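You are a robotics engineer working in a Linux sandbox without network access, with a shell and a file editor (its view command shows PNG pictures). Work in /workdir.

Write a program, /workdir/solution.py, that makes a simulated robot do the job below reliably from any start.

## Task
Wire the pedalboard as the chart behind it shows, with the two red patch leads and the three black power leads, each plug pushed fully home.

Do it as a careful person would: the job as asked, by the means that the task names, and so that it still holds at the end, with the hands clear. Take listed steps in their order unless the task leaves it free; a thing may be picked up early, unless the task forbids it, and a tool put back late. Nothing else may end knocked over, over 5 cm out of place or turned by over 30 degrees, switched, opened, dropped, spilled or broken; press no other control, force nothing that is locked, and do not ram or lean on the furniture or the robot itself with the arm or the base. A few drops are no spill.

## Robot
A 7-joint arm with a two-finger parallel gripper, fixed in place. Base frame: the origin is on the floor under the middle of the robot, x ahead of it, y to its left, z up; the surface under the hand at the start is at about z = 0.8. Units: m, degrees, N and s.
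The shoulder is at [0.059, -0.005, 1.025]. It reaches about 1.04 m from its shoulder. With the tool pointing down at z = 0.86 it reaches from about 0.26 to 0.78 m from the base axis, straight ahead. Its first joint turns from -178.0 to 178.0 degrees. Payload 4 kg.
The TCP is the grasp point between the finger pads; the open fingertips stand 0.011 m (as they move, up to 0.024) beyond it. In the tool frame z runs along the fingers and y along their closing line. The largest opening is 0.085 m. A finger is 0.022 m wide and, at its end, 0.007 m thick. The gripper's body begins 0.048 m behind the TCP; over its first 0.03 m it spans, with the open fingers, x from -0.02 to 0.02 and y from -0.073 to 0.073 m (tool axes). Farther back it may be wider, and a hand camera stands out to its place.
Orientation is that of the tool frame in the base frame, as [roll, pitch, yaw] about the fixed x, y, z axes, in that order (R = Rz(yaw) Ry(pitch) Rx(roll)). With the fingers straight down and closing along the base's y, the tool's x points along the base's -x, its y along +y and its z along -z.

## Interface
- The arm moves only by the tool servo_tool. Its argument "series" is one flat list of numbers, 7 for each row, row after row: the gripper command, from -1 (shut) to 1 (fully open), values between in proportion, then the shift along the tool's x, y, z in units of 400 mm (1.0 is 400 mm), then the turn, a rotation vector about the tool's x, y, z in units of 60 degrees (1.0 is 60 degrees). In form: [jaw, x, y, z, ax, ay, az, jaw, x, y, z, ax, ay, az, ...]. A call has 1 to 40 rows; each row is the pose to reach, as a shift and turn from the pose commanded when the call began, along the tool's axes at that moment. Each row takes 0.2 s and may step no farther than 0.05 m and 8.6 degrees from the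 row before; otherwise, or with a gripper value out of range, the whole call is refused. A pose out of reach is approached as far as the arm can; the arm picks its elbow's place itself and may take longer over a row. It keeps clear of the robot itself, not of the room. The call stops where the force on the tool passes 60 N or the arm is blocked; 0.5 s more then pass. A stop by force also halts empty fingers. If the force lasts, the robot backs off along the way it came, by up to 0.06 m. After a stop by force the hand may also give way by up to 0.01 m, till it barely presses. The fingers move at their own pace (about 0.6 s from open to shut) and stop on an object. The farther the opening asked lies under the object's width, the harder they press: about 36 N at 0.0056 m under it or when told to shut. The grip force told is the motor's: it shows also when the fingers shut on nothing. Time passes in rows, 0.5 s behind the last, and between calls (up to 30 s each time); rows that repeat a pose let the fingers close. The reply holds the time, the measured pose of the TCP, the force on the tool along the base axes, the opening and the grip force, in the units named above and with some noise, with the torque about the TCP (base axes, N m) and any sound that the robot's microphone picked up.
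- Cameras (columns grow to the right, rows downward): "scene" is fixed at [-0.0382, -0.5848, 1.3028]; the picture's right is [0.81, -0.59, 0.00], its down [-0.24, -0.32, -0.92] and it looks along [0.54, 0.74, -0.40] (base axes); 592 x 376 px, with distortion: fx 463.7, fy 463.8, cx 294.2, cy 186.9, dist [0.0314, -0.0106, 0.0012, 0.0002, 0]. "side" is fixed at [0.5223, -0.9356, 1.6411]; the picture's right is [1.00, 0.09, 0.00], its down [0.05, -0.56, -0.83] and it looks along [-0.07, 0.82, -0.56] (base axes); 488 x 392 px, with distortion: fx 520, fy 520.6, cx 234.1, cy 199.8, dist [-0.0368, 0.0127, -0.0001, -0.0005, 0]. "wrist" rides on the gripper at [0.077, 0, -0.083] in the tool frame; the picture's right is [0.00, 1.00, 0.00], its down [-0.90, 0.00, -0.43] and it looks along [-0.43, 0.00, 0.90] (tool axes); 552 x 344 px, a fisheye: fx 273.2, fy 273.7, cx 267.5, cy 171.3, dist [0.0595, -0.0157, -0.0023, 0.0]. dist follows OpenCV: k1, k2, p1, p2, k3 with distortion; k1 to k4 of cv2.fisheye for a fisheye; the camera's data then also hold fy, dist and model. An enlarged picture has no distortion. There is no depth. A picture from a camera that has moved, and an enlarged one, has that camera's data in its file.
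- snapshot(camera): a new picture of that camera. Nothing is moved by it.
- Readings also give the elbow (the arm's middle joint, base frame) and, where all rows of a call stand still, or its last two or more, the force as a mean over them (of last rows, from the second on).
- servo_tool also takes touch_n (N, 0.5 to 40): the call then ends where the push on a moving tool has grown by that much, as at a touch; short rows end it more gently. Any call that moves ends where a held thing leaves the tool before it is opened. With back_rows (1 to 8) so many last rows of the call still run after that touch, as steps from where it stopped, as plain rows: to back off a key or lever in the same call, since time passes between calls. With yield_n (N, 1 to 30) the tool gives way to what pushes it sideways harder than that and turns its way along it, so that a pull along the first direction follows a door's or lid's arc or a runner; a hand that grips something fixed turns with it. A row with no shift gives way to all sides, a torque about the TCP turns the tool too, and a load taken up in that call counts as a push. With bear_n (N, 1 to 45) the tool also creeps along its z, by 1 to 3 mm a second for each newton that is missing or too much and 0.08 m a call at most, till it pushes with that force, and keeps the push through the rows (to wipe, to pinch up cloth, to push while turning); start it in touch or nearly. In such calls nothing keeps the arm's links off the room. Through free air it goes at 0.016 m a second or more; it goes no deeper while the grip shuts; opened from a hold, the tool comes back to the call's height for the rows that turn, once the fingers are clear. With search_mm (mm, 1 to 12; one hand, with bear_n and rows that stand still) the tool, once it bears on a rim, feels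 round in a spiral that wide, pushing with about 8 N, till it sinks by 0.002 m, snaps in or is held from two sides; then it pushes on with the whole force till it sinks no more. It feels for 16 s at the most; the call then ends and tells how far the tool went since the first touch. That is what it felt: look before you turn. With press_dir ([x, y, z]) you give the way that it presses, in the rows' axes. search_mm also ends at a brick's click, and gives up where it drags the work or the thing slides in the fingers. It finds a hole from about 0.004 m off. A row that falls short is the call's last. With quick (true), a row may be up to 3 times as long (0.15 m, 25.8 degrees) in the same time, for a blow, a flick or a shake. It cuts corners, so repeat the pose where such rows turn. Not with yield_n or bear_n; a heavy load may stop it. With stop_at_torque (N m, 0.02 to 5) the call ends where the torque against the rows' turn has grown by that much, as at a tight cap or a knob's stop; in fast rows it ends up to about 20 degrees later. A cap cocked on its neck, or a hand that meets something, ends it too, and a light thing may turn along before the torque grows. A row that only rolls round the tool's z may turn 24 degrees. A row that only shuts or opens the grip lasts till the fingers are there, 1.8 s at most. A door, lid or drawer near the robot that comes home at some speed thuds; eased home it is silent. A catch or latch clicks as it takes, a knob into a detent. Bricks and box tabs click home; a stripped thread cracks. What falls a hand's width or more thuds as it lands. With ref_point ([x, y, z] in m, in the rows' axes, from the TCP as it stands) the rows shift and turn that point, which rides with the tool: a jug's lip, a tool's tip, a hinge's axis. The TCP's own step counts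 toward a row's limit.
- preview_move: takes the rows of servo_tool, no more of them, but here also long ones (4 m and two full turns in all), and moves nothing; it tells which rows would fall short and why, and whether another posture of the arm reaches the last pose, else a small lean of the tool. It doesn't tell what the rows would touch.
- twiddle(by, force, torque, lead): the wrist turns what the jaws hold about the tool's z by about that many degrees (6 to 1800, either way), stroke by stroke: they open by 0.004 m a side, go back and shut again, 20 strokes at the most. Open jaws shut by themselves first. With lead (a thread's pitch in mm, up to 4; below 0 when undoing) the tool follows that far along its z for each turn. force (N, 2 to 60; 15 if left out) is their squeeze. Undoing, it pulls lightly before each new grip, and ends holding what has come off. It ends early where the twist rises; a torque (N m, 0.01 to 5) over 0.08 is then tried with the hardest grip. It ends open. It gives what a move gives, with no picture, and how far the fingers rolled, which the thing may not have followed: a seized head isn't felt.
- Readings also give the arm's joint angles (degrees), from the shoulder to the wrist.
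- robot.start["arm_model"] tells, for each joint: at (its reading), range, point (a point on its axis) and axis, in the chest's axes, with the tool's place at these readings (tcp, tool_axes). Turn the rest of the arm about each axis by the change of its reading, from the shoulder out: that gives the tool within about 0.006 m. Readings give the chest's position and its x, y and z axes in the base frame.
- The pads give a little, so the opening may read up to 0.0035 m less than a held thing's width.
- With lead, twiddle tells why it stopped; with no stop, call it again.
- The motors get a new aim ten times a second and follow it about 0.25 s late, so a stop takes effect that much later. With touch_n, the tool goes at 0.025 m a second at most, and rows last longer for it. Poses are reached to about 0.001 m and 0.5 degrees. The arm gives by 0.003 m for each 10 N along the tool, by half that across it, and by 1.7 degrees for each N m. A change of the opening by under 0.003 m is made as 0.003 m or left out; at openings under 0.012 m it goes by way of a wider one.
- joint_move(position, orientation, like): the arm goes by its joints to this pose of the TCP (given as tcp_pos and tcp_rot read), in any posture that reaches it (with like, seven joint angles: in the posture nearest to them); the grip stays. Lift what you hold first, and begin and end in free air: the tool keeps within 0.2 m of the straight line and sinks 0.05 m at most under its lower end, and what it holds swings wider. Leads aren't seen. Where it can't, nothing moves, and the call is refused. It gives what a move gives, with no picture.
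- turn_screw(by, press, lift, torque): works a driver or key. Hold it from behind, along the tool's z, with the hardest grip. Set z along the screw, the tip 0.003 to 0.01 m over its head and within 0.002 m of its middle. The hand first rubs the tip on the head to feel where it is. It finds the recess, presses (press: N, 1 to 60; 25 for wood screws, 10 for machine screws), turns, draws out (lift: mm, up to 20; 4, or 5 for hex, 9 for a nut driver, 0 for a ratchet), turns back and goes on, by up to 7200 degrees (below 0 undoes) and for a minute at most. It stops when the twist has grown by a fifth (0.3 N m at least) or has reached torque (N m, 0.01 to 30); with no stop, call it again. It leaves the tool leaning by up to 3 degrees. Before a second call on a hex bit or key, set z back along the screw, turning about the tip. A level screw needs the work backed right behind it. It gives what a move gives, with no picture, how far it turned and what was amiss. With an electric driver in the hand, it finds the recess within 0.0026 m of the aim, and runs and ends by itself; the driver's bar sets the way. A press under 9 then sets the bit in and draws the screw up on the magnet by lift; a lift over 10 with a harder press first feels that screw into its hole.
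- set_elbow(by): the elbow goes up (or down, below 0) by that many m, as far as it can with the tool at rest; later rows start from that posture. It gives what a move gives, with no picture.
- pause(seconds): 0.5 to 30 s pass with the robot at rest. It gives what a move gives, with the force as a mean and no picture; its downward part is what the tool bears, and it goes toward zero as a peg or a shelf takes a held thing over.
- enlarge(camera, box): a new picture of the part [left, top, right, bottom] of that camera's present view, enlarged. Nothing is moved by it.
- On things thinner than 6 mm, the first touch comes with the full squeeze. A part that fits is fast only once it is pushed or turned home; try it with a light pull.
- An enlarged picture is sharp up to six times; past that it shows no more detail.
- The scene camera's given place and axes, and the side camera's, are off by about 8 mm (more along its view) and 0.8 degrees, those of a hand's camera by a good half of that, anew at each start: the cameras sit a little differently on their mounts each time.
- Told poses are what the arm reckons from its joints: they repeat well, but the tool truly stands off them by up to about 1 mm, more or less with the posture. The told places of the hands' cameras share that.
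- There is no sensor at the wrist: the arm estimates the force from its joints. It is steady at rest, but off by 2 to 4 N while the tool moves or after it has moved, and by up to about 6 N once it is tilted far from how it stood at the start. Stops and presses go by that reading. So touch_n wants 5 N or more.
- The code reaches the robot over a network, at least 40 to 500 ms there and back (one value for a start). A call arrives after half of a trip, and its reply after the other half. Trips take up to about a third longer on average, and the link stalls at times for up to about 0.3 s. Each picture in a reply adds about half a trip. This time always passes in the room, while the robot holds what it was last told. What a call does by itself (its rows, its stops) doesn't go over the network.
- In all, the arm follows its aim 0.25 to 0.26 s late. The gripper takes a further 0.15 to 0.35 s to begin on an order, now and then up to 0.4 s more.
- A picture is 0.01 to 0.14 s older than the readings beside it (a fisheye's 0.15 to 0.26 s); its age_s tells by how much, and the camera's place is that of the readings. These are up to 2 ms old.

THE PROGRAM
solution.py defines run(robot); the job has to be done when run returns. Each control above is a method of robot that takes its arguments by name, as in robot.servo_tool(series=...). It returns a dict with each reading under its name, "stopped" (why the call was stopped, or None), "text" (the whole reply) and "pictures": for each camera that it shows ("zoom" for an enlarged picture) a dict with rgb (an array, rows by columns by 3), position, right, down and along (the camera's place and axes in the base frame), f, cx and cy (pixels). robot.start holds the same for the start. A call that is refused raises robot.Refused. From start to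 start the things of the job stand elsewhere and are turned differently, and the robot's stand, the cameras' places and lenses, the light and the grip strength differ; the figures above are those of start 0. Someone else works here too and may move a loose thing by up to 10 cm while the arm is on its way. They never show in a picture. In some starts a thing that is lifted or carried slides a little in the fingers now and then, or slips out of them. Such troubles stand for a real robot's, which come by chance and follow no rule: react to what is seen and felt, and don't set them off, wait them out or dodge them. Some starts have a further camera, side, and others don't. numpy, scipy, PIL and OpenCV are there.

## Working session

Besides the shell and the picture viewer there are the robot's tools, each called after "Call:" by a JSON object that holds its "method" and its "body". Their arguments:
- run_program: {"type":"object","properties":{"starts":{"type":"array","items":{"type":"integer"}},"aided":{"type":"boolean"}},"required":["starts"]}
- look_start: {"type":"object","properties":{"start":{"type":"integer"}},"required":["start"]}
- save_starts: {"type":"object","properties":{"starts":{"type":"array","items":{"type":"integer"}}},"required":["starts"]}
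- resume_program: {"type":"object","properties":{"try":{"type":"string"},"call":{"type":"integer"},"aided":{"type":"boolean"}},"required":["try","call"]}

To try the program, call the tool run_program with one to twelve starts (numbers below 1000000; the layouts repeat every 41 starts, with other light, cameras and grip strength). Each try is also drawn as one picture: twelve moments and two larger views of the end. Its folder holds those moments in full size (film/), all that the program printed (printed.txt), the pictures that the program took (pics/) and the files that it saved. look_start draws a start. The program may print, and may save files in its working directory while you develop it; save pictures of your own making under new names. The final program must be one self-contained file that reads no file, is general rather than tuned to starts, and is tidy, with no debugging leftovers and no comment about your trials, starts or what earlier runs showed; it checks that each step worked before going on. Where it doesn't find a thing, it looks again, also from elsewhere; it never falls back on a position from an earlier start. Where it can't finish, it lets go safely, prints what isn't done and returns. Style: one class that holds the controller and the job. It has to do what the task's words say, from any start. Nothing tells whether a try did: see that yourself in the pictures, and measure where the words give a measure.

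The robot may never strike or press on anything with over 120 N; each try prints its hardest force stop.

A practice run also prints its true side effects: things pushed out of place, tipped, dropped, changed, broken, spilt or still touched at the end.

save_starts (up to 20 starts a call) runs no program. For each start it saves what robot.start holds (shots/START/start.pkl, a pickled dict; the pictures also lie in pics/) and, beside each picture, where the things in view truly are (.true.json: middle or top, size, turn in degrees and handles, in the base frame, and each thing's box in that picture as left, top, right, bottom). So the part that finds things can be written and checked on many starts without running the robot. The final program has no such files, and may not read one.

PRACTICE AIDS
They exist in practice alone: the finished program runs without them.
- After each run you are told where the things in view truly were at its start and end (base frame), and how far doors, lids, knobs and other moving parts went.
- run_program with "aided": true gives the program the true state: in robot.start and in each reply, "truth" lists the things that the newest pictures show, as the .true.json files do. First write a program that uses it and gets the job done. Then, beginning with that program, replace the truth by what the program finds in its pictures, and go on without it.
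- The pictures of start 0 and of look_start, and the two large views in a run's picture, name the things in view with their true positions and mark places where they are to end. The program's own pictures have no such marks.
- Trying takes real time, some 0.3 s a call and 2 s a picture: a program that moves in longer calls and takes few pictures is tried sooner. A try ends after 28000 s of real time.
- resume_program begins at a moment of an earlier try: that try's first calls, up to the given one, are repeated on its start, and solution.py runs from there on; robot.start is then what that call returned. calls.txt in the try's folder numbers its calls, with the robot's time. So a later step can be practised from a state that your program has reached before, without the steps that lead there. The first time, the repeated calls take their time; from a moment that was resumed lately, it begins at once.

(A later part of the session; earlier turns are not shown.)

```bash
cd /workdir && cat src/70_insert.py src/80_job.py src/tail.py
```

```text
    # ------------------------------------------------------------------ plugging in

    def tip_pose(self, held, point):
        """The pose that has the held plug face the sockets, its tip at a point of the board frame."""
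        pose = self.board_pose(*point, tilt=held.lean)
        pose[:3] -= self.rotation(pose) @ held.tip
        return pose

    def tip_depth(self, held):
        return self.to_board(self.pose[:3] + self.axes @ held.tip)[0]

    def holds(self, held):
        return abs(self.reading['opening'] - held.opening) < 0.002

    def slide(self, start, goal, opening):
        """The last pose on the straight way to a goal that keeps the hand clear of the board."""
        for pose in np.linspace(start, goal, 11)[1:]:
            if self.hand_clearance(pose, opening) < 0.004 or self.reach_left(pose) < 0:
                break
            start = pose
        return start

    def way_out(self, held, plug, back_out):
        """Waypoints that bring a held plug out from under other cables.

        It goes up nose first and onward, so that what lies across its cable slides off behind. Before that it
        backs out from under what lies on its nose; in a narrow loop, which it would lift like a toggle, it turns
        along the loop instead and slides away from the bend.
        """
        ahead = np.r_[self.direction(self.board[2]), 0, 0, 0]
        first = low = self.pose + [0, 0, 0.003, 0, 0, 0]
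        if self.is_enclosed(plug):
            first = self.slide(low, np.r_[low[:3], self.board[2], 0, 0], held.opening)
            low = self.slide(first, first + max(-0.11 - self.to_board(low)[0], 0) * ahead, held.opening)
        elif back_out:
            back = (PLUGS[held.colour].grip + 0.01) * self.direction(low[3])
            low = self.slide(low, low - np.r_[back, 0, 0, 0], held.opening)
        onward = low[:3] + 0.1 * self.direction(low[3])
        onward -= max(self.to_board(onward)[0] + 0.06, 0) * ahead[:3]
        waypoints = [first, low] + [np.r_[place[:2], self.table + height, low[3], tilt, 0] for place, height, tilt in (
            (low, CLEAR_HEIGHT, 25), (low, TRAVEL_HEIGHT, 40), (onward, 0.2, 45), (onward, 0.2, 0))]
        if self.half_plugged():
            waypoints = [self.within_tether(pose, CABLE_LENGTH) for pose in waypoints]
        return waypoints[:2] + [self.within_reach(pose) for pose in waypoints[2:]]

    def carry(self, held, index, landing):
        """Takes the held plug over the place in front of its socket, setting its partner down at a landing."""
        goal = self.tip_pose(held, [-FAR_STANDOFF, SOCKET_Y[index], 0])
        goal[2] = self.table + TRAVEL_HEIGHT
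        waypoints = held.way_out or [np.r_[self.pose[:2], goal[2], self.pose[3:]]]
        high = np.r_[waypoints[-1][:2], self.table + 0.27, waypoints[-1][3], 0, 0]
        if landing is not None:
            waypoints += [self.within_reach(pose) for pose in (
                high, self.board_pose(-0.1, landing, 0.34), self.board_pose(-0.1, landing, 0.27))]
        elif not self.half_plugged():
            # Turned high up, the cable twists instead of sweeping its other plug along.
            waypoints += [self.within_reach(pose) for pose in (high, np.r_[high[:3], goal[3], 0, 0])]
        for waypoint in waypoints + [goal]:
            self.move(waypoint, step=0.01, touch_n=PULL_LIMIT)
            if self.reading['stopped'] and np.linalg.norm(self.reading['force']) < 3:
                # The pull has gone, so the cable has come free with a jerk.
                self.move(waypoint, step=0.01, touch_n=PULL_LIMIT)
            if self.reading['stopped'] or not self.holds(held):
                return False
        return self.is_at(goal)

    def approach(self, held, point):
        """Brings the held plug's tip to a point, feeling its way, and lets the arm settle."""
        for _ in range(3):
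            if self.move(self.tip_pose(held, point), step=0.005, touch_n=10):
                return self.move(self.tip_pose(held, point)) and self.holds(held)
            if np.linalg.norm(self.reading['force']) > PULL_LIMIT or not self.holds(held):
                break
        return False

    def line_up(self, held, index):
        """Lines the held plug up with its socket. Gives the hole's place in the board frame, or None."""
        hole = np.array([0, SOCKET_Y[index], SOCKET_HEIGHT])
        if not self.approach(held, hole - [FAR_STANDOFF, 0, 0]):
            return None
        held.tip, held.lean = self.see_grip(self.look_at_grip(), held)
        free_length = -held.tip[0] - FINGER_WIDTH / 2
        if free_length < PLUGS[held.colour].shaft or not self.approach(held, hole - [STANDOFF, 0, 0]):
            return None
        picture = self.look_at_grip()
        pixel = self.find_sockets(picture, [index], 0.005).get(index)
        if pixel is not None:
            seen = self.project(picture, self.to_base(hole + np.vstack([np.zeros(3), 0.001 * np.eye(3)])))
            doubt = np.array([1.5, 1.0, 0.8])
            hole += 0.001 * doubt * (np.linalg.pinv((seen[1:] - seen[0]).T * doubt) @ (pixel - seen[0]))
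        return hole

    def press(self, held, force, rows=7, twist=0.0, **options):
        """Pushes toward the board with a force, twisting the plug to and fro so that it doesn't bind."""
        rolls = twist * np.sin(np.pi / 2 * np.arange(1, rows + 1)) * (np.arange(rows) < rows - 1)
        way = self.axes.T @ self.direction(self.board[2])
        series = [value for roll in rolls for value in (self.jaw, 0, 0, 0, *(way * roll / 60))]
        self.note(self.robot.servo_tool(series=[float(value) for value in series], bear_n=force,
                                        press_dir=way.tolist(), ref_point=held.tip.tolist(), **options))
        self.aim = self.pose

    def enter(self, held, hole):
        """Finds the hole with the plug's tip and slides the plug in as far as it goes lightly."""
        self.move(self.tip_pose(held, hole - [0.006, 0, 0]))
        self.move(self.tip_pose(held, hole + [PLUGS[held.colour].shaft - 0.003, 0, 0]), step=0.002, touch_n=5)
        self.press(held, 10)
        if not self.snapped and self.tip_depth(held) < hole[0] + 0.003:
            self.press(held, 10, rows=3, search_mm=4)
            self.press(held, 10)

    def push_home(self, held, most=25):
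        """Pushes harder and harder till the plug snaps home, unless it is jammed or the board gives way."""
        shaft, force = PLUGS[held.colour].shaft, 10
        while not self.snapped:
            force += 3
            least = 0.003 if force < 20 else max(shaft - 0.014, 0.003)
            if force > most or not (self.holds(held) and least < self.tip_depth(held) < shaft + 0.007):
                self.board_in_doubt = True
                return False
            self.press(held, force, twist=6)
        # The snap comes a little short of the seat.
        self.press(held, force + 2, rows=4, twist=6)
        self.board_in_doubt |= self.tip_depth(held) > shaft + 0.0025
        return True

    def insert(self, held, hole):
        """Puts the lined-up plug into the hole and lets go, or draws it back. Tells whether it stays in."""
        self.snapped = False
        self.enter(held, hole)
        home = self.push_home(held)
        self.press(held, 2, rows=5)
        if not home:
            depth, ahead = self.tip_depth(held), np.r_[self.direction(self.board[2]), 0, 0, 0]
            start = self.pose
            self.move(start - (depth + FAR_STANDOFF) * ahead, step=0.002, touch_n=10)
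            if depth < 0.004 or not self.holds(held) or self.tip_depth(held) < depth - 0.004:
                return False
            self.move(start)
        self.let_go()
        return True

    def reseat(self, index, gap):
        """Takes a plug that stands out of its socket and pushes it home."""
        plug = self.plugged(index)
        plug.middle -= gap * self.direction(plug.heading)
        shape = PLUGS[plug.colour]
        depth = shape.width / 2 - 0.0014
        pose = np.array([*self.along_plug(plug, shape.grip) + (FINGER_REACH - depth) * UP, plug.heading, 0, 0])
        held = self.grasp(plug, SimpleNamespace(pose=pose, opening=shape.width + 0.009, depth=depth, lean=0))
        if held is not None:
            # A plug that has snapped before stays silent, so the push is kept to what its kind needs.
            self.snapped = False
            self.press(held, 10)
            self.push_home(held, shape.push + 3 * self.reseated.count(index))
            self.press(held, 2, rows=5)
            self.let_go()

    def check_seats(self):
        """Looks at the plugged sockets and sees to a plug that has come loose. Tells whether all was well."""
        self.rise()
        for pedal in range(4):
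            sockets = [index for index in self.filled if index // 3 == pedal]
            middle = SOCKET_Y[3 * pedal + 1]
            self.set_opening(FULL_OPENING)
            if not sockets or not self.move(self.board_pose(-0.06, middle, 0.14)):
                continue
            picture = self.zoom(self.to_base([[x, middle + side * 0.045, SOCKET_HEIGHT]
                                              for x in (-0.07, 0.005) for side in (-1, 1)]))
            for index in sockets:
                gap = self.see_seat(picture, index)
                if gap is None and self.look_at_sockets([index], reach=0.004):
                    del self.filled[index]
                    return False
                if gap is not None and gap > 0.0007 and self.reseated.count(index) < 2:
                    self.reseated.append(index)
                    self.reseat(index, gap)
                    return False
        return True

    def let_go(self):
        """Opens the fingers a little wider than what they hold and lifts them away."""
        self.work_fingers(max(self.reading['opening'] + 0.009, 0.017))
        self.rise()

    # ------------------------------------------------------------------ the job

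    def half_plugged(self):
        """The filled and the empty socket of the lead that is in hand, or None."""
        for _, first, second in self.chart:
            if (first in self.filled) != (second in self.filled):
                return (first, second) if first in self.filled else (second, first)
        return None

    def loose_plugs(self, view):
        """The plugs on the table, each with its partner. The last one of the lead in hand is marked."""
        found = []
        for colour in PLUGS:
            count = sum(SOCKET_COLOUR[index] == colour and index not in self.filled
                        for lead in self.chart for index in lead[1:])
            plugs = self.find_plugs(view, colour)[:count + 2] if count else []
            for plug in plugs:
                plug.lead = next((old.lead for old in self.remembered if old.colour == colour
                                  and np.linalg.norm(old.middle - plug.middle) < 0.012
                                  and abs(self.wrap(old.heading - plug.heading)) < 20), None)
            fixed = [self.plugged(self.half_plugged()[0])] if count % 2 else []
            self.pair_up(view, plugs + fixed)
            paired = [plug for plug in plugs if plug.partner is not None]
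            paired += [self.guess_partner(plug) for plug in fixed if plug.partner is None]
            for plug in plugs:
                if plug.partner is None and plug.score > 0.72 and len(paired) < count:
                    paired += [plug, self.guess_partner(plug)]
            for plug in paired:
                plug.is_last = bool(fixed) and plug.partner is fixed[0]
            found += paired
        for plug in found:
            plug.lead = plug.partner.lead if plug.is_last else min(id(plug), id(plug.partner))
        self.remembered = found
        return found

    def lies_under(self, view, plug, other):
        """Tells whether a plug's lead passes under another one's."""
        lines = [np.vstack([end.middle, end.cable, end.partner.middle]) for end in (plug, other)]
        lines = [cv2.resize(line, (3, 4 * len(line))) for line in lines]
        gaps = np.linalg.norm((lines[0][:, None] - lines[1])[..., :2], axis=2)
        for first, second in np.argwhere((gaps < 0.002) & (gaps == cv2.erode(gaps, np.ones((15, 15))))):
            if plug.colour != other.colour:
                line, at = (lines[0], first) if plug.colour == 'red' else (lines[1], second)
                redness = self.sample(view.mask['red'], self.view_pixels(view, line[max(at - 3, 0):at + 4]))
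                under = (redness.min() > 0.5) == (other.colour == 'red')
            else:
                # A plug holds its end of the cable up, so that end comes to lie on top.
                under = min(first, len(lines[0]) - first) > min(second, len(lines[1]) - second)
            if under:
                return True
        return False

    def enclosure(self, lead, plug):
        """How tightly the loop of a finished lead would enclose a plug."""
        left, right = SOCKET_Y[list(lead[1:])]
        x, y, _ = self.to_board(plug.middle)
        return np.clip(1 + min(left - y, y - right, x + 0.19) / 0.025, 0, 1) * 0.012 / (left - right) ** 2

    def cover_cost(self, lead, pair):
        """How much the loop of a finished lead would lie in the way of taking a pair of plugs."""
        left, right = SOCKET_Y[list(lead[1:])]
        angles, half = np.linspace(0, np.pi, 40), (left - right) / 2
        depth = np.sqrt(2 * (CABLE_LENGTH / np.pi) ** 2 - half ** 2)
        loop = np.column_stack([-0.04 - depth * np.sin(angles), right + half * (1 + np.cos(angles))])
        costs = []
        for plug in pair:
            points = self.to_board(np.vstack([plug.middle, plug.cable[:20]]))[:, :2]
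            gaps = np.linalg.norm(points[:, None] - loop, axis=2).min(1)
            weights = np.r_[1, np.linspace(0.6, 0, len(gaps) - 1)]
            costs.append((weights * np.exp(-(gaps / 0.025) ** 2)).max() + self.enclosure(lead, plug))
        # What would lie too badly can be drawn out of the way beforehand.
        return min(min(costs) + 0.5 * max(costs), 1.3)

    def order_cost(self, pairs, leads):
        """The least cost of wiring the leads of the chart with the pairs of plugs, over all orders."""
        if not pairs:
            return 0.0
        return min((self.step_cost(pair, lead, pairs, leads) for pair in pairs for lead in leads
                    if lead[0] == pair[0].colour), default=0.0)

    def step_cost(self, pair, lead, pairs, leads):
        """The least cost of all the wiring if it begins with this pair of plugs for this lead of the chart."""
        others = [other for other in pairs if other is not pair]
        way = abs(self.to_board(pair[0].middle)[1] - SOCKET_Y[list(lead[1:])].mean())
        cost = 20 * way ** 2 + self.order_cost(others, [other for other in leads if other is not lead])
        for other, _ in others:
            cost += other.cover[lead] + 2 * (other.lead in pair[0].under)
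            if (lead[0], other.colour) == ('black', 'red'):
                # A stiff patch lead is harder to draw out from under a loop than a limp power lead.
                cost += other.cover[lead] + 1
        return cost

    def choose(self, view, plugs):
        """The plug to begin the next lead with, its socket, and where its partner is to land."""
        pairs = [(plug, plug.partner) for plug in plugs if id(plug) < id(plug.partner)]
        leads = [lead for lead in self.chart if lead[1] not in self.filled]
        for pair in pairs:
            pair[0].cover = {lead: self.cover_cost(lead, pair) for lead in leads}
            pair[0].under = [other[0].lead for other in pairs
                             if other is not pair and self.lies_under(view, pair[0], other[0])]
        grasps = {id(plug): self.plan_grasp(plug, [view]).cost + 2 * self.failures_at(plug.middle)
                  + 5 * (plug.score == 0 or not self.can_face(plug)) for plug in plugs}
        options = []
        for pair, lead in product(pairs, leads):
            if pair[0].colour != lead[0]:
                continue
            later = self.step_cost(pair, lead, pairs, leads)
            for plug, (side, index) in product(pair, ((-1, lead[1]), (1, lead[2]))):
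                twisted = side * (plug.partner.middle - plug.middle) @ self.direction(plug.heading + 90) < 0
                cost, landing = later + grasps[id(plug)] + 1.5 * twisted, None
                partner = self.to_board(plug.partner.middle)
                if plug.colour == 'red':
                    landing = SOCKET_Y[index] + side * 0.18
                    spot = self.to_base([-0.11, landing, 0.006])
                    cost += 3 * abs(landing - partner[1]) + 30 * max(0.07 - self.inside_ends(spot), 0)
                    cost += sum(np.exp(-(np.linalg.norm(other.middle - spot) / 0.05) ** 2)
                                for other in plugs if other.lead != plug.lead)
                else:
                    span = np.hypot(partner[0] + 0.04, partner[1] - SOCKET_Y[index])
                    cost += 0.5 * min(grasps[id(plug.partner)], 3) + 5 * abs(span - 0.2)
                    cost += 5 * max(side * (SOCKET_Y[index] - partner[1]), 0)
                    margin = self.inside_seam(plug.partner.middle)
                    if margin < self.inside_seam(plug.middle):
                        # The partner swings toward the table's edge, and far if the plug has to be drawn out.
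                        cost += 30 * max(0.03 - margin, 0) + 2 * self.cable_is_crossed(view, plug)
                options.append((cost, plug, index, landing))
        return min(options, key=lambda option: option[0])[1:] if options else None

    def failures_at(self, point):
        """How often it has gone wrong at this place since the last plug went in."""
        return sum(np.linalg.norm((point - spot)[:2]) < 0.025 for spot in self.bad_spots)

    def take(self, view, plug, index, tries):
        """Picks a plug up for a socket. Gives how it is held, or None; a plug that lies badly is moved instead."""
        if plug.is_last and plug.score == 0 and self.inside_seam(plug.middle) < -TABLE_LIP:
            self.haul_in(view, plug)
            return None
        self.set_opening(0.021)
        heading = self.turnable(plug.middle, self.hand_heading(plug.heading))
        self.move(self.within_reach([*plug.middle[:2], self.table + 0.2, heading, 0, 0]))
        measured = self.measure_plug(plug) if self.can_face(plug) else None
        if measured is None and self.can_face(plug) and tries == 0:
            return None
        held, failures = None, self.failures_at(plug.middle)
        if measured:
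            plan = self.plan_grasp(*measured, index)
            nose, cable = self.nose_is_covered(*measured), self.cable_is_crossed(view, plug)
            trapped = nose or cable and self.is_enclosed(plug)
            # What has failed at a place is followed by the other way: taking the plug, or moving it by its cable.
            if plan.cost < 10 and plan.clutter < 0.12 + 0.08 * tries and failures != 2 and (failures or not trapped):
                held = self.grasp(measured[0], plan)
        if held is None:
            self.shift(view, plug)
            return None
        held.way_out = []
        back_out = nose or failures > 0 or self.runs_under_rail(plug)
        if back_out or cable:
            held.way_out = self.way_out(held, plug, back_out)
        return held

    def plug_in(self, view, plug, index, landing, tries):
        """Takes a plug from the table and puts it into a socket. Tells whether that worked."""
        held = self.take(view, plug, index, tries)
        if held is None:
            return False
        hole = self.line_up(held, index) if self.carry(held, index, landing) else None
        if hole is not None and self.insert(held, hole):
            self.filled[index] = plug.lead
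            return True
        self.bad_spots.append(plug.middle)
        if self.holds(held):
            if self.to_board(self.pose)[0] > -0.1 and self.pose[2] < self.table + CLEAR_HEIGHT:
                self.move(np.r_[self.pose[:2], self.table + CLEAR_HEIGHT, self.pose[3:]],
                          step=0.005, touch_n=PULL_LIMIT)
            self.set_down(held.taken_at)
        else:
            self.let_go()
        return False

    def find_board(self):
        """Finds the board roughly and turns the wrist over. Gives a picture of the wall behind the board."""
        pictures = self.robot.start['pictures']
        boards = (self.board_by_colour(pictures[name]) for name in ('scene', 'side', 'wrist') if name in pictures)
        board = next((board for board in boards if board is not None), None)
        self.turn_wrist_over(self.bearing(self.pose if board is None else board))
        for bearing in (0, 40, -40, 80, -80):
            if board is None and self.look_ahead(bearing):
                board = self.board_by_colour(self.snapshot())
        if board is None:
            raise Unfinished('the pedalboard was not found')
        self.board = board
        return self.snapshot()

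    def prepare(self):
        """Finds the board, calibrates the hand camera and reads the chart."""
        wall = self.find_board()
        for aside in (0.0, 0.08, -0.08):
            self.take_working_posture(self.board_pose(-0.13, aside, 0.33, tilt=18.0))
            board = self.board_by_colour(self.snapshot())
            self.board, self.wrist_error = self.board if board is None else board, np.zeros(6)
            if self.calibrate():
                break
        else:
            raise Unfinished('the sockets were not found')
        self.chart = self.read_chart(self.corrected(wall, self.wrist_error))
        for turn in (0, 12, -12, 24, -24):
            if not self.chart:
                self.take_working_posture(self.board_pose(-0.13, 0.0, 0.33, tilt=18.0))
                self.look_ahead(self.bearing(self.board) + turn)
                self.chart = self.read_chart(self.snapshot())
        if not self.chart:
            raise Unfinished('the chart could not be read')

    def next_step(self, view, plugs):
        """The plug to take next, its socket, and where its partner is to land; or None if none is seen."""
        if self.half_plugged():
            return next(((plug, self.half_plugged()[1], None) for plug in plugs if plug.is_last), None)
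        return self.choose(view, plugs)

    def clear_place(self, view, plugs, plug, index):
        """Moves a lead whose plug the loop of the next one would enclose. Tells whether there was one."""
        lead = next(lead for lead in self.chart if index in lead[1:])
        others = [other for other in plugs if other.lead != plug.lead and self.enclosure(lead, other) > 1]
        if not others or self.half_plugged() or self.cleared.count(lead) == 3:
            return False
        self.cleared.append(lead)
        self.make_way(view, max(others, key=lambda other: self.enclosure(lead, other)), lead)
        return True

    def wire(self):
        """Plugs the leads in one by one, looking anew before each plug."""
        tries = 0
        while len(self.filled) < 2 * len(self.chart) or not self.check_seats():
            if tries == MOST_TRIES:
                raise Unfinished('a plug could not be found, taken or pushed home')
            view = self.survey(aside=(0.0, 0.1, -0.1)[tries % 3])
            if tries % 4 == 3 and not self.check_seats():
                view = self.survey(aside=0.0)
            plugs = self.loose_plugs(view)
            step = self.next_step(view, plugs)
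            if step is not None and self.clear_place(view, plugs, *step[:2]):
                continue
            if step is not None and self.plug_in(view, *step, tries):
                tries, self.bad_spots, self.tried_spots = 0, [], []
            else:
                tries += 1

    def do_job(self):
        """Does the job and leaves the hand open above the table. Prints what isn't done."""
        try:
            self.prepare()
            self.wire()
        except (Unfinished, self.robot.Refused) as trouble:
            print(f'Stopped: {trouble}.')
            for colour, first, second in self.chart or []:
                if first not in self.filled or second not in self.filled:
                    print(f'Not done: the {colour} lead from {SOCKET_NAMES[first]} to {SOCKET_NAMES[second]}.')
            if not self.chart:
                print('Not done: no lead is plugged in.')
            if self.jaw < -0.9:
                self.set_down(np.r_[self.pose[:2], self.table + FINGER_REACH, self.pose[3], 0, 0])
        self.rise()
        self.set_opening(FULL_OPENING)
        self.move(np.r_[self.pose[:2], max(self.pose[2], self.table + 0.25), self.pose[3:]])



def run(robot):
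    PedalboardWiring(robot).do_job()
```

```bash
cd /workdir && cat src/60_grasp.py src/65_shift.py
```

```text
    # ------------------------------------------------------------------ picking a plug up

    def plugged(self, index):
        """A plug as it sits in a socket."""
        colour = SOCKET_COLOUR[index]
        middle = self.socket(index) - self.direction(self.board[2]) * PLUGS[colour].body / 2
        return SimpleNamespace(colour=colour, middle=middle, heading=self.board[2], pitch=0.0, score=1.0,
                               lead=self.filled.get(index))

    def survey(self, aside):
        """Looks at the whole table from above, so far to the left of its middle, and gives the view."""
        for _ in range(3):
            pose = self.board_pose(-0.12, 0.0, 0.31, tilt=4.0)
            self.rise()
            self.set_opening(FULL_OPENING)
            self.move(pose)
            self.take_working_posture(pose)
            if not (self.board_has_moved() or self.board_in_doubt):
                break
            self.locate_board()
            self.board_in_doubt = False
        if aside:
            self.move(self.board_pose(-0.12, aside, 0.31, tilt=4.0))
        pictures = [self.zoom(self.to_base([[x, y + side * 0.15, 0] for x in (0.0, -0.3) for side in (-1, 1)]))
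                    for y in (-0.3, 0.3, 0.0)]
        return self.table_view(pictures, self.to_base([-0.11, 0, 0.006]), self.board[2], (0.92, 0.42), 0.0008)

    def hand_heading(self, heading):
        """The same heading, counted the way round that the hand turns to it from the sockets."""
        return self.wrap(heading, self.board[2] + 20)

    def turnable(self, point, heading):
        """The nearest heading to which the wrist can turn over a point."""
        return np.clip(heading, self.bearing(point) - 160, self.bearing(point) + 195)

    def can_face(self, plug):
        heading = self.hand_heading(plug.heading)
        return self.turnable(plug.middle, heading) == heading

    def measure_plug(self, plug):
        """Looks at a plug closely from two sides. Gives the plug and the two views, or None."""
        shape, heading = PLUGS[plug.colour], self.hand_heading(plug.heading)
        ahead, left = self.direction(heading), self.direction(heading + 90)
        spot = np.array([*plug.middle[:2], self.table + shape.width / 2])
        pictures, views, rays = [], [], []
        for side in (-1, 1):
            place = spot + 0.035 * ahead + 0.04 * side * left
            self.move(self.within_reach([*place[:2], self.table + TRAVEL_HEIGHT, heading, 0, 0]))
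            pictures.append(self.zoom([spot + 0.055 * (a * ahead + b * left) for a in (-1, 1) for b in (-1, 1)]))
            views.append(self.table_view(pictures[-1:], spot, heading, (0.14, 0.14), 0.0004))
            plug = self.fit_plug(views[-1], plug.colour, spot, heading, 0.018, 22.5)
            if plug.score < 0.58:
                return None
            rays.append(plug.middle - views[-1].eye)
        shares = np.linalg.lstsq(np.column_stack([rays[0], -rays[1]]), views[1].eye - views[0].eye, rcond=None)[0]
        plug.middle = np.mean([view.eye + share * ray for view, share, ray in zip(views, shares, rays)], 0)
        plug = self.fit_outline(pictures, plug)
        if plug.support < 0.35:
            return None
        if abs(plug.pitch) < 3:
            plug.pitch = 0.0
        resting = self.table + shape.width / 2 + shape.body / 2 * np.sin(np.radians(abs(plug.pitch)))
        if plug.middle[2] < resting + 0.002:
            ray = plug.middle - (views[0].eye + views[1].eye) / 2
            plug.middle = plug.middle + ray * (resting - plug.middle[2]) / ray[2]
        return plug, views

    def reach_left(self, pose):
        """How much farther from the shoulder the wrist could go."""
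        wrist = pose[:3] - WRIST_TO_TCP * self.rotation(pose)[:, 2]
        return ARM_REACH - np.linalg.norm(wrist - self.shoulder())

    def wall_room(self, pose):
        """The least distance of the hand and the wrist from a wall beside either end of the table."""
        if self.seam is None:
            return np.inf
        parts = np.array([[0.08, 0, -0.083], [0, 0.05, -0.06], [0, -0.05, -0.06], [0, 0, -WRIST_TO_TCP]])
        radii = np.array([0.025, 0.023, 0.023, 0.07])
        return (self.inside_ends(pose[:3] + parts @ self.rotation(pose).T) + SIDE_WALL_GAP - radii).min()

    def within_reach(self, pose):
        """The pose, drawn in if it is too near a side wall or the arm is too short for it."""
        pose = np.array(pose, float)
        while self.wall_room(pose) < 0.008:
            pose[:3] -= 0.003 * np.sign(self.to_board(pose)[1]) * self.direction(self.board[2] + 90)
        while self.reach_left(pose) < 0.015:
            pose[:3] -= 0.005 * self.direction(self.bearing(pose))
        return pose

    def hand_clearance(self, pose, opening):
        """The least distance of the hand from the board, the plugs that sit in it and the side walls."""
        heights = np.array([0, 0.015, 0.03, 0.04, 0.051, 0.064, 0.078, 0.095])
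        half_widths = np.array([0.007, 0.010, 0.016, 0.021, 0.031, 0.038, 0.044, 0.051]) + opening / 2
        half_depths = np.array([0.011, 0.011, 0.014, 0.02, 0.02, 0.02, 0.02, 0.02])
        local = [[a * depth, b * width, FINGER_REACH - height]
                 for height, width, depth in zip(heights, half_widths, half_depths)
                 for a in (-1, 0, 1) for b in np.linspace(-1, 1, 9)]
        local += [[x, y, FINGER_REACH - 0.09] for x in (-0.058, 0.095) for y in (-0.03, 0, 0.03)]
        points = self.to_board(pose[:3] + np.array(local) @ self.rotation(pose).T)
        boxes = [([0, -BOARD_HALF_LENGTH, -1], [BOARD_DEPTH, BOARD_HALF_LENGTH, 0.031]),
                 ([0, -PEDALS_HALF_LENGTH, -1], [BOARD_DEPTH, PEDALS_HALF_LENGTH, 0.079]),
                 ([0.015, -PEDALS_HALF_LENGTH, -1], [BOARD_DEPTH, PEDALS_HALF_LENGTH, 0.093])]
        boxes += [([-0.04, SOCKET_Y[index] - 0.007, -1], [0, SOCKET_Y[index] + 0.007, SOCKET_HEIGHT + 0.007])
                  for index in self.filled]
        gaps = [np.linalg.norm(np.maximum(np.maximum(low - points, points - high), 0), axis=1).min()
                for low, high in boxes]
        return min(*gaps, self.wall_room(pose))

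    def clutter(self, views, point, heading, half_length, near, far):
        """How much of the two strips beside a point is taken up by leads."""
        along, aside = np.meshgrid(np.linspace(-half_length, half_length, 13), np.linspace(near, far, 7))
        points = np.array([point + along.reshape(-1, 1) * self.direction(heading)
                           + aside.reshape(-1, 1) * self.direction(heading + side) for side in (-90, 90)])
        return 2 * np.mean([self.sample(view.leads, self.view_pixels(view, points)) for view in views])

    def crossings(self, view, plug, cable=()):
        """How far behind a plug's tip other cables lie across the plug or the given start of its cable."""
        shape = PLUGS[plug.colour]
        length = shape.shaft + shape.body + shape.boot
        corners = np.array([self.along_plug(plug, -0.006), self.along_plug(plug, length), *cable[1:]])
        marks = np.r_[-0.006, length + 0.006 * np.arange(len(corners) - 1)]
        distances = np.arange(marks[0], marks[-1], 0.001)
        points = np.column_stack([np.interp(distances, marks, column) for column in corners.T])
        left = np.cross(UP, np.gradient(points, axis=0))
        left *= (shape.width / 2 + 0.004) / np.linalg.norm(left, axis=1, keepdims=True)
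        crossed = np.zeros(len(points), bool)
        for colour in PLUGS:
            mask, window = np.minimum(view.mask[colour], view.leads), 25 if colour == plug.colour else 61
            on, *beside = self.sample(mask, self.view_pixels(view, points + np.multiply.outer([0, -1, 1], left)))
            both = np.minimum(*(cv2.dilate(values, np.ones(window)).ravel() for values in beside))
            crossed |= (both > 0.5) & (on > 0.5)
        return distances[crossed]

    def cable_is_crossed(self, view, plug):
        return len(self.crossings(view, plug, plug.cable[:20])) > 0

    def runs_under_rail(self, plug):
        x, y, _ = self.to_board(plug.cable).T
        return ((x > -0.005) & (np.abs(y) < BOARD_HALF_LENGTH)).any()

    def is_enclosed(self, plug):
        """Tells whether a plug lies within a narrow finished loop."""
        return any(self.enclosure(lead, plug) > 1 for lead in self.chart
                   if lead[1] in self.filled and lead[2] in self.filled)

    def nose_is_covered(self, plug, views):
        """Tells whether another cable lies across a plug's nose or along its body."""
        shape, other = PLUGS[plug.colour], 'black' if plug.colour == 'red' else 'red'
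        body = np.array([[self.along_plug(plug, shape.shaft + along * shape.body)
                          + aside * shape.width * self.direction(plug.heading + 90)
                          for along in np.linspace(0.1, 0.9, 9)] for aside in np.linspace(-0.35, 0.35, 7)])
        return any((self.crossings(view, plug) < shape.grip + 0.005).any()
                   or self.sample(view.mask[other] * view.leads, self.view_pixels(view, body)).mean() > 0.1
                   for view in views)

    def plan_grasp(self, plug, views, index=None):
        """The best way to take a plug, with a cost that is 0 if all is clear and 10 or more if there is no room."""
        shape, plans = PLUGS[plug.colour], []
        radius = shape.width / 2
        slants = [(0, 0), (0, 6), (0, -6), (0, 12), (0, -12), (8, 0), (15, 0), (8, 6), (8, -6)]
        if index is not None and self.reach_left(self.board_pose(-0.016, SOCKET_Y[index], 0.068)) < 0.04:
            # A hand that leans back reaches farther.
            slants = [slant for slant in slants if slant[0] > 0]
        for shift, gap in product(shape.grip_shifts, (0.005, 0.003)):
            point, opening = self.along_plug(plug, shape.grip + shift), shape.width + 2 * gap
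            clutter = self.clutter(views, point, plug.heading, 0.012, radius + 0.0025, radius + gap + 0.008)
            for lean, roll in slants:
                pose = np.array([*point, self.hand_heading(plug.heading), plug.pitch + lean, roll])
                lowest = 0.0014 + np.sin(np.radians(np.abs(pose[4:]))) @ [0.011, opening / 2 + 0.007]
                depth = min(point[2] - self.table - lowest, radius - 0.0014)
                pose[:3] -= (FINGER_REACH - depth) * self.rotation(pose)[:, 2]
                room = min(self.hand_clearance(pose, opening) - 0.004, self.reach_left(pose))
                cost = (6 * clutter + 20 * abs(shift) + 60 * (0.005 - gap) + 0.03 * (abs(roll) + lean)
                        + 40 * max(0.004 - room, 0) + 10 * (room < 0) + 10 * (depth < 0.001))
                plans.append(SimpleNamespace(pose=pose, opening=opening, lean=lean, depth=depth,
                                             clutter=clutter, cost=cost))
                if room > 0.004:
                    break
        return min(plans, key=lambda plan: plan.cost)

    def work_fingers(self, opening):
        self.set_opening(opening)
        return self.servo([self.aim] * 2)['opening']

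    def pinch(self, plan, widths):
        """Lowers the open fingers as planned and shuts them. Tells whether they hold something that wide."""
        self.set_opening(plan.opening)
        if not self.move(np.r_[plan.pose[:2], self.table + TRAVEL_HEIGHT, plan.pose[3:]]):
            return False
        self.move(plan.pose + [0, 0, 0.008, 0, 0, 0], step=0.005, touch_n=10)
        if self.pose[2] < plan.pose[2] + 0.011:
            self.move(plan.pose, step=0.001, touch_n=6)
        if self.reading['stopped']:
            self.move(self.pose + [0, 0, 0.0005, 0, 0, 0])
        if self.pose[2] - plan.pose[2] < plan.depth - 0.0015:
            if widths[0] < self.work_fingers(0.0) < widths[1]:
                return True
            self.work_fingers(plan.opening)
        self.rise()
        return False

    def grasp(self, plug, plan):
        """Takes a plug as planned. Gives how it is held, with its tip in the tool frame, or None."""
        width = PLUGS[plug.colour].width
        if not self.pinch(plan, (width - 0.0025, width + 0.001)):
            return None
        tip = self.axes.T @ (self.along_plug(plug, 0) - self.pose[:3]) * [1, 0, 1]
        return SimpleNamespace(colour=plug.colour, tip=tip, lean=plan.lean, opening=self.reading['opening'],
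                               taken_at=self.pose)

    def rise(self):
        """Takes the empty hand up to where it is free to travel, opening wider while a cable holds it back."""
        top = self.within_reach(np.r_[self.pose[:2], self.table + TRAVEL_HEIGHT, self.pose[3:]])
        for opening in (0.035, 0.06, FULL_OPENING):
            start = self.pose
            if start[2] > top[2] - 0.005:
                return
            self.move(np.r_[start[:2], min(start[2] + 0.02, top[2]), start[3:]], top, step=0.005, touch_n=PULL_LIMIT)
            if not self.reading['stopped']:
                return
            self.move(np.r_[self.pose[:2], max(self.pose[2] - 0.015, start[2]), top[3:]])
            self.work_fingers(opening)

    # ------------------------------------------------------------------ moving a plug to a better place

    def free_spot(self, view, plug):
        """A clear place on the table where a plug will stay, as a plug that lies there."""
        shape = PLUGS[plug.colour]
        free = (view.leads < 0.4).astype(np.uint8)
        own = self.view_pixels(view, [self.along_plug(plug, 0), *plug.cable[:25]]).round().astype(np.int32)
        cv2.polylines(free, [own[:2]], False, 1, int((shape.width + 0.006) / view.resolution))
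        cv2.polylines(free, [own], False, 1, int((shape.cable + 0.005) / view.resolution))
        room = cv2.distanceTransform(free, cv2.DIST_L2, 5) * view.resolution
        x, y = (grid.ravel() for grid in np.meshgrid(np.arange(-0.19, -0.08, 0.005), np.arange(-0.32, 0.32, 0.005)))
        middles = self.to_base(np.column_stack([x, y, 0 * x + shape.width / 2]))
        costs = (10 * np.linalg.norm(middles - plug.middle, axis=1)
                 + 30 * np.maximum(0.05 - np.minimum(self.inside_seam(middles), self.inside_ends(middles)), 0)
                 + 30 * np.maximum(np.linalg.norm((middles - self.shoulder())[:, :2], axis=1) - 0.68, 0))
        headings = self.board[2] + np.clip(self.hand_heading(plug.heading) - self.board[2], -100, 140) + 0 * x
        if plug.is_last:
            # A lead that is plugged in at one end rests in a wide bow; from a narrow one it springs shut.
            filled, empty = SOCKET_Y[list(self.half_plugged())]
            aside, side = y - filled, np.sign(empty - filled)
            if side * (self.to_board(plug.middle)[1] - filled) > -0.04:
                # Drawn across its own plugged end, the lead would wind round it.
                costs += 4 * (side * aside < 0)
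            headings = self.board[2] + np.degrees(np.arctan2(0.75 * aside, x + 0.2))
            costs += 40 * np.maximum(shape.bow - np.abs(aside), 0) + 40 * np.maximum(np.hypot(aside, x) - 0.27, 0)
        else:
            # A free lead is drawn along; pushed back, its bend could go over the table's edge.
            costs += 15 * np.maximum((plug.middle - middles) @ self.direction(plug.heading), 0)
        ahead = np.column_stack([np.cos(np.radians(headings)), np.sin(np.radians(headings)), 0 * x])
        along = np.linspace(-0.025, max(shape.shaft + shape.body / 2, 0.025), 7)
        gaps = self.sample(room, self.view_pixels(view, middles[:, None] + along[:, None] * ahead[:, None]))
        costs += 150 * np.maximum(0.026 - gaps[:, along < 0.026].min(1), 0) + 30 * np.maximum(0.04 - gaps.min(1), 0)
        for spot in self.bad_spots + self.tried_spots:
            costs += np.exp(-(np.linalg.norm(middles - spot, axis=1) / 0.03) ** 2)
        return SimpleNamespace(colour=plug.colour, middle=middles[costs.argmin()], heading=headings[costs.argmin()])

    def plan_cable_grasp(self, view, plug, spot=None, length=0.0):
        """The best way to take a plug's cable about so far behind it, to bring the plug to a spot; or None."""
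        shape, plans, opening = PLUGS[plug.colour], [], 0.017
        crossings = self.crossings(view, plug, plug.cable)
        for count in range(2, min(40, len(plug.cable) - 2)):
            point, ahead = plug.cable[count], plug.cable[count - 2] - plug.cable[count + 2]
            heading = np.degrees(np.arctan2(ahead[1], ahead[0]))
            turn = self.wrap(spot.heading - heading) if spot else 0.0
            seen = self.sample(view.mask[plug.colour], self.view_pixels(view, plug.cable[count - 2:count + 3]))
            clutter = self.clutter([view], point, heading, 0.013, 0.006, 0.018)
            if seen.mean() < 0.6 or clutter > 0.25 or self.inside_seam(point) < 0.004:
                continue
            behind = crossings - (shape.shaft + shape.body + shape.boot + 0.006 * count)
            back, miss = 0.02 + crossings[behind < 0].max(initial=0), abs(0.006 * count - length)
            cost = (8 * miss + 16 * max(miss - 0.11, 0) + 6 * clutter + 2 * ((0 < behind) & (behind < 0.05)).any()
                    + sum(np.exp(-(np.linalg.norm(point - bad) / 0.012) ** 2) for bad in self.bad_spots))
            for half_turn in (0, 180):
                pose = np.array([*point[:2], self.table + FINGER_REACH + 0.0003,
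                                 self.hand_heading(heading + half_turn), 0, 0])
                room = min(self.hand_clearance(pose, opening) - 0.005, self.reach_left(pose))
                lost_turn = abs(self.turnable(spot.middle if spot else point, pose[3] + turn) - pose[3] - turn)
                if room > 0 and self.turnable(point, pose[3]) == pose[3]:
                    plans.append(SimpleNamespace(pose=pose, opening=opening, depth=0.004, point=point,
                                                 heading=heading, turn=turn, length=0.006 * count, back=back,
                                                 cost=cost + lost_turn / 50 + abs(pose[3] - self.board[2]) / 900))
        return min(plans, key=lambda plan: plan.cost, default=None)

    def take_cable(self, view, plug, **wishes):
        """Takes a plug's cable. Gives the plan by which it did, or None."""
        plan = self.plan_cable_grasp(view, plug, **wishes)
        if plan is None or self.pinch(plan, (0.001, PLUGS[plug.colour].cable + 0.002)):
            return plan
        self.bad_spots.append(plan.point)
        return None

    def within_tether(self, pose, length):
        """The pose, drawn in so that so much cable stays slack between the fingers and the plugged end."""
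        anchor = self.plugged(self.half_plugged()[0])
        shape = PLUGS[anchor.colour]
        offset = pose[:3] - FINGER_REACH * UP - self.along_plug(anchor, shape.shaft + shape.body + shape.boot)
        radius = np.sqrt(max((length - 0.03) ** 2 - offset[2] ** 2, 0.05 ** 2))
        return pose - np.r_[offset[:2] * max(1 - radius / np.linalg.norm(offset[:2]), 0), 0, 0, 0, 0]

    def set_down(self, pose):
        """Lowers what the fingers hold to the table at a pose, or short of it if it is held back, and lets go."""
        for _ in range(2):
            if self.reading['stopped'] and self.to_board(self.pose)[0] < -0.03:
                # Going down slackens the cable that holds the hand back.
                self.move(np.r_[self.pose[:2], min(self.pose[2], self.table + CLEAR_HEIGHT), self.pose[3], 0, 0],
                          step=0.01)
            if self.move(np.r_[pose[:2], max(self.pose[2], pose[2]), pose[3:]], step=0.005, touch_n=PULL_LIMIT):
                break
        for _ in range(3):
            self.move(np.r_[self.aim[:2], pose[2] + 0.002, self.aim[3:]], step=0.005, touch_n=8)
            if self.pose[2] < pose[2] + 0.02 or self.reading['force'][2] > 6:
                break
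        self.let_go()

    def shift(self, view, plug):
        """Draws a plug that can't be taken where it lies to a clear place, by its cable."""
        shape = PLUGS[plug.colour]
        self.bad_spots.append(plug.middle)
        spot = self.free_spot(view, plug)
        plan = self.take_cable(view, plug, spot=spot)
        if plan is None:
            return
        self.tried_spots.append(spot.middle)
        # Backing off first frees a plug from under the rail or another cable.
        raised = plan.pose + [0, 0, 0.004, 0, 0, 0]
        backed = self.slide(raised, raised - np.r_[plan.back * self.direction(plan.heading), 0, 0, 0], plan.opening)
        lifted = backed + [0, 0, min(0.04 + 0.6 * plan.length, 0.11), 0, 0, 0]
        place = spot.middle - (shape.body / 2 + shape.boot + plan.length) * self.direction(spot.heading)
        goal = self.within_reach([*place[:2], plan.pose[2], self.turnable(place, plan.pose[3] + plan.turn), 0, 0])
        if plug.is_last:
            backed, lifted, goal = (self.within_tether(pose, CABLE_LENGTH - plan.length)
                                    for pose in (backed, lifted, goal))
        while self.hand_clearance(goal, plan.opening) < 0.006 and self.to_board(goal)[0] > -0.15:
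            goal[:3] -= 0.005 * self.direction(self.board[2])
        self.move(raised, backed, lifted, step=0.005, touch_n=PULL_LIMIT)
        self.set_down(goal)

    def make_way(self, view, plug, lead):
        """Draws a free lead back by its bend, till its plugs are clear of the place of another lead's loop."""
        left, right = SOCKET_Y[list(lead[1:])]
        ends = self.to_board([plug.middle, plug.partner.middle])[:, 1]
        if self.to_board(plug.cable[len(plug.cable) // 2])[1] > ends.mean():
            aside = left + 0.05 - ends.min()
        else:
            aside = right - 0.05 - ends.max()
        plan = self.take_cable(view, plug, length=CABLE_LENGTH / 2)
        if plan is None:
            return
        x, y, _ = self.to_board(plan.point)
        goal = np.r_[self.to_base([min(x, -0.08), y + aside, 0])[:2], plan.pose[2:]]
        goal[:3] += max(0.035 - self.inside_seam(goal[:3]), 0) * self.seam[1]
        goal[3] = self.turnable(goal, goal[3])
        self.move(plan.pose + [0, 0, 0.025, 0, 0, 0], step=0.005, touch_n=PULL_LIMIT)
        self.set_down(self.within_reach(goal))

    def haul_in(self, view, plug):
        """Draws the last plug of a lead back up over the table's edge and lays the lead down in a bow."""
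        filled, empty = SOCKET_Y[list(self.half_plugged())]
        side = np.sign(empty - filled)
        bend = SimpleNamespace(middle=self.to_base([-0.18, filled + side * 0.07, FINGER_REACH]),
                               heading=self.board[2] + side * 90)
        plan = self.take_cable(view, plug, spot=bend)
        if plan is None:
            return
        slack, heading = CABLE_LENGTH - plan.length, self.turnable(bend.middle, plan.pose[3] + plan.turn)
        height = max(FINGER_REACH + SOCKET_HEIGHT + slack - 0.05, TRAVEL_HEIGHT)
        heights = height, min(height, FINGER_REACH + plan.length + 0.01)
        high, lower, low = (self.within_tether(np.r_[point, heading, 0, 0], slack) for point in (
            *self.to_base([[-0.09, filled + side * 0.05, z] for z in heights]), bend.middle))
        self.move(plan.pose + [0, 0, 0.04, 0, 0, 0], high, lower, low + [0, 0, 0.02, 0, 0, 0],
                  step=0.005, touch_n=PULL_LIMIT)
        self.set_down(low)
```

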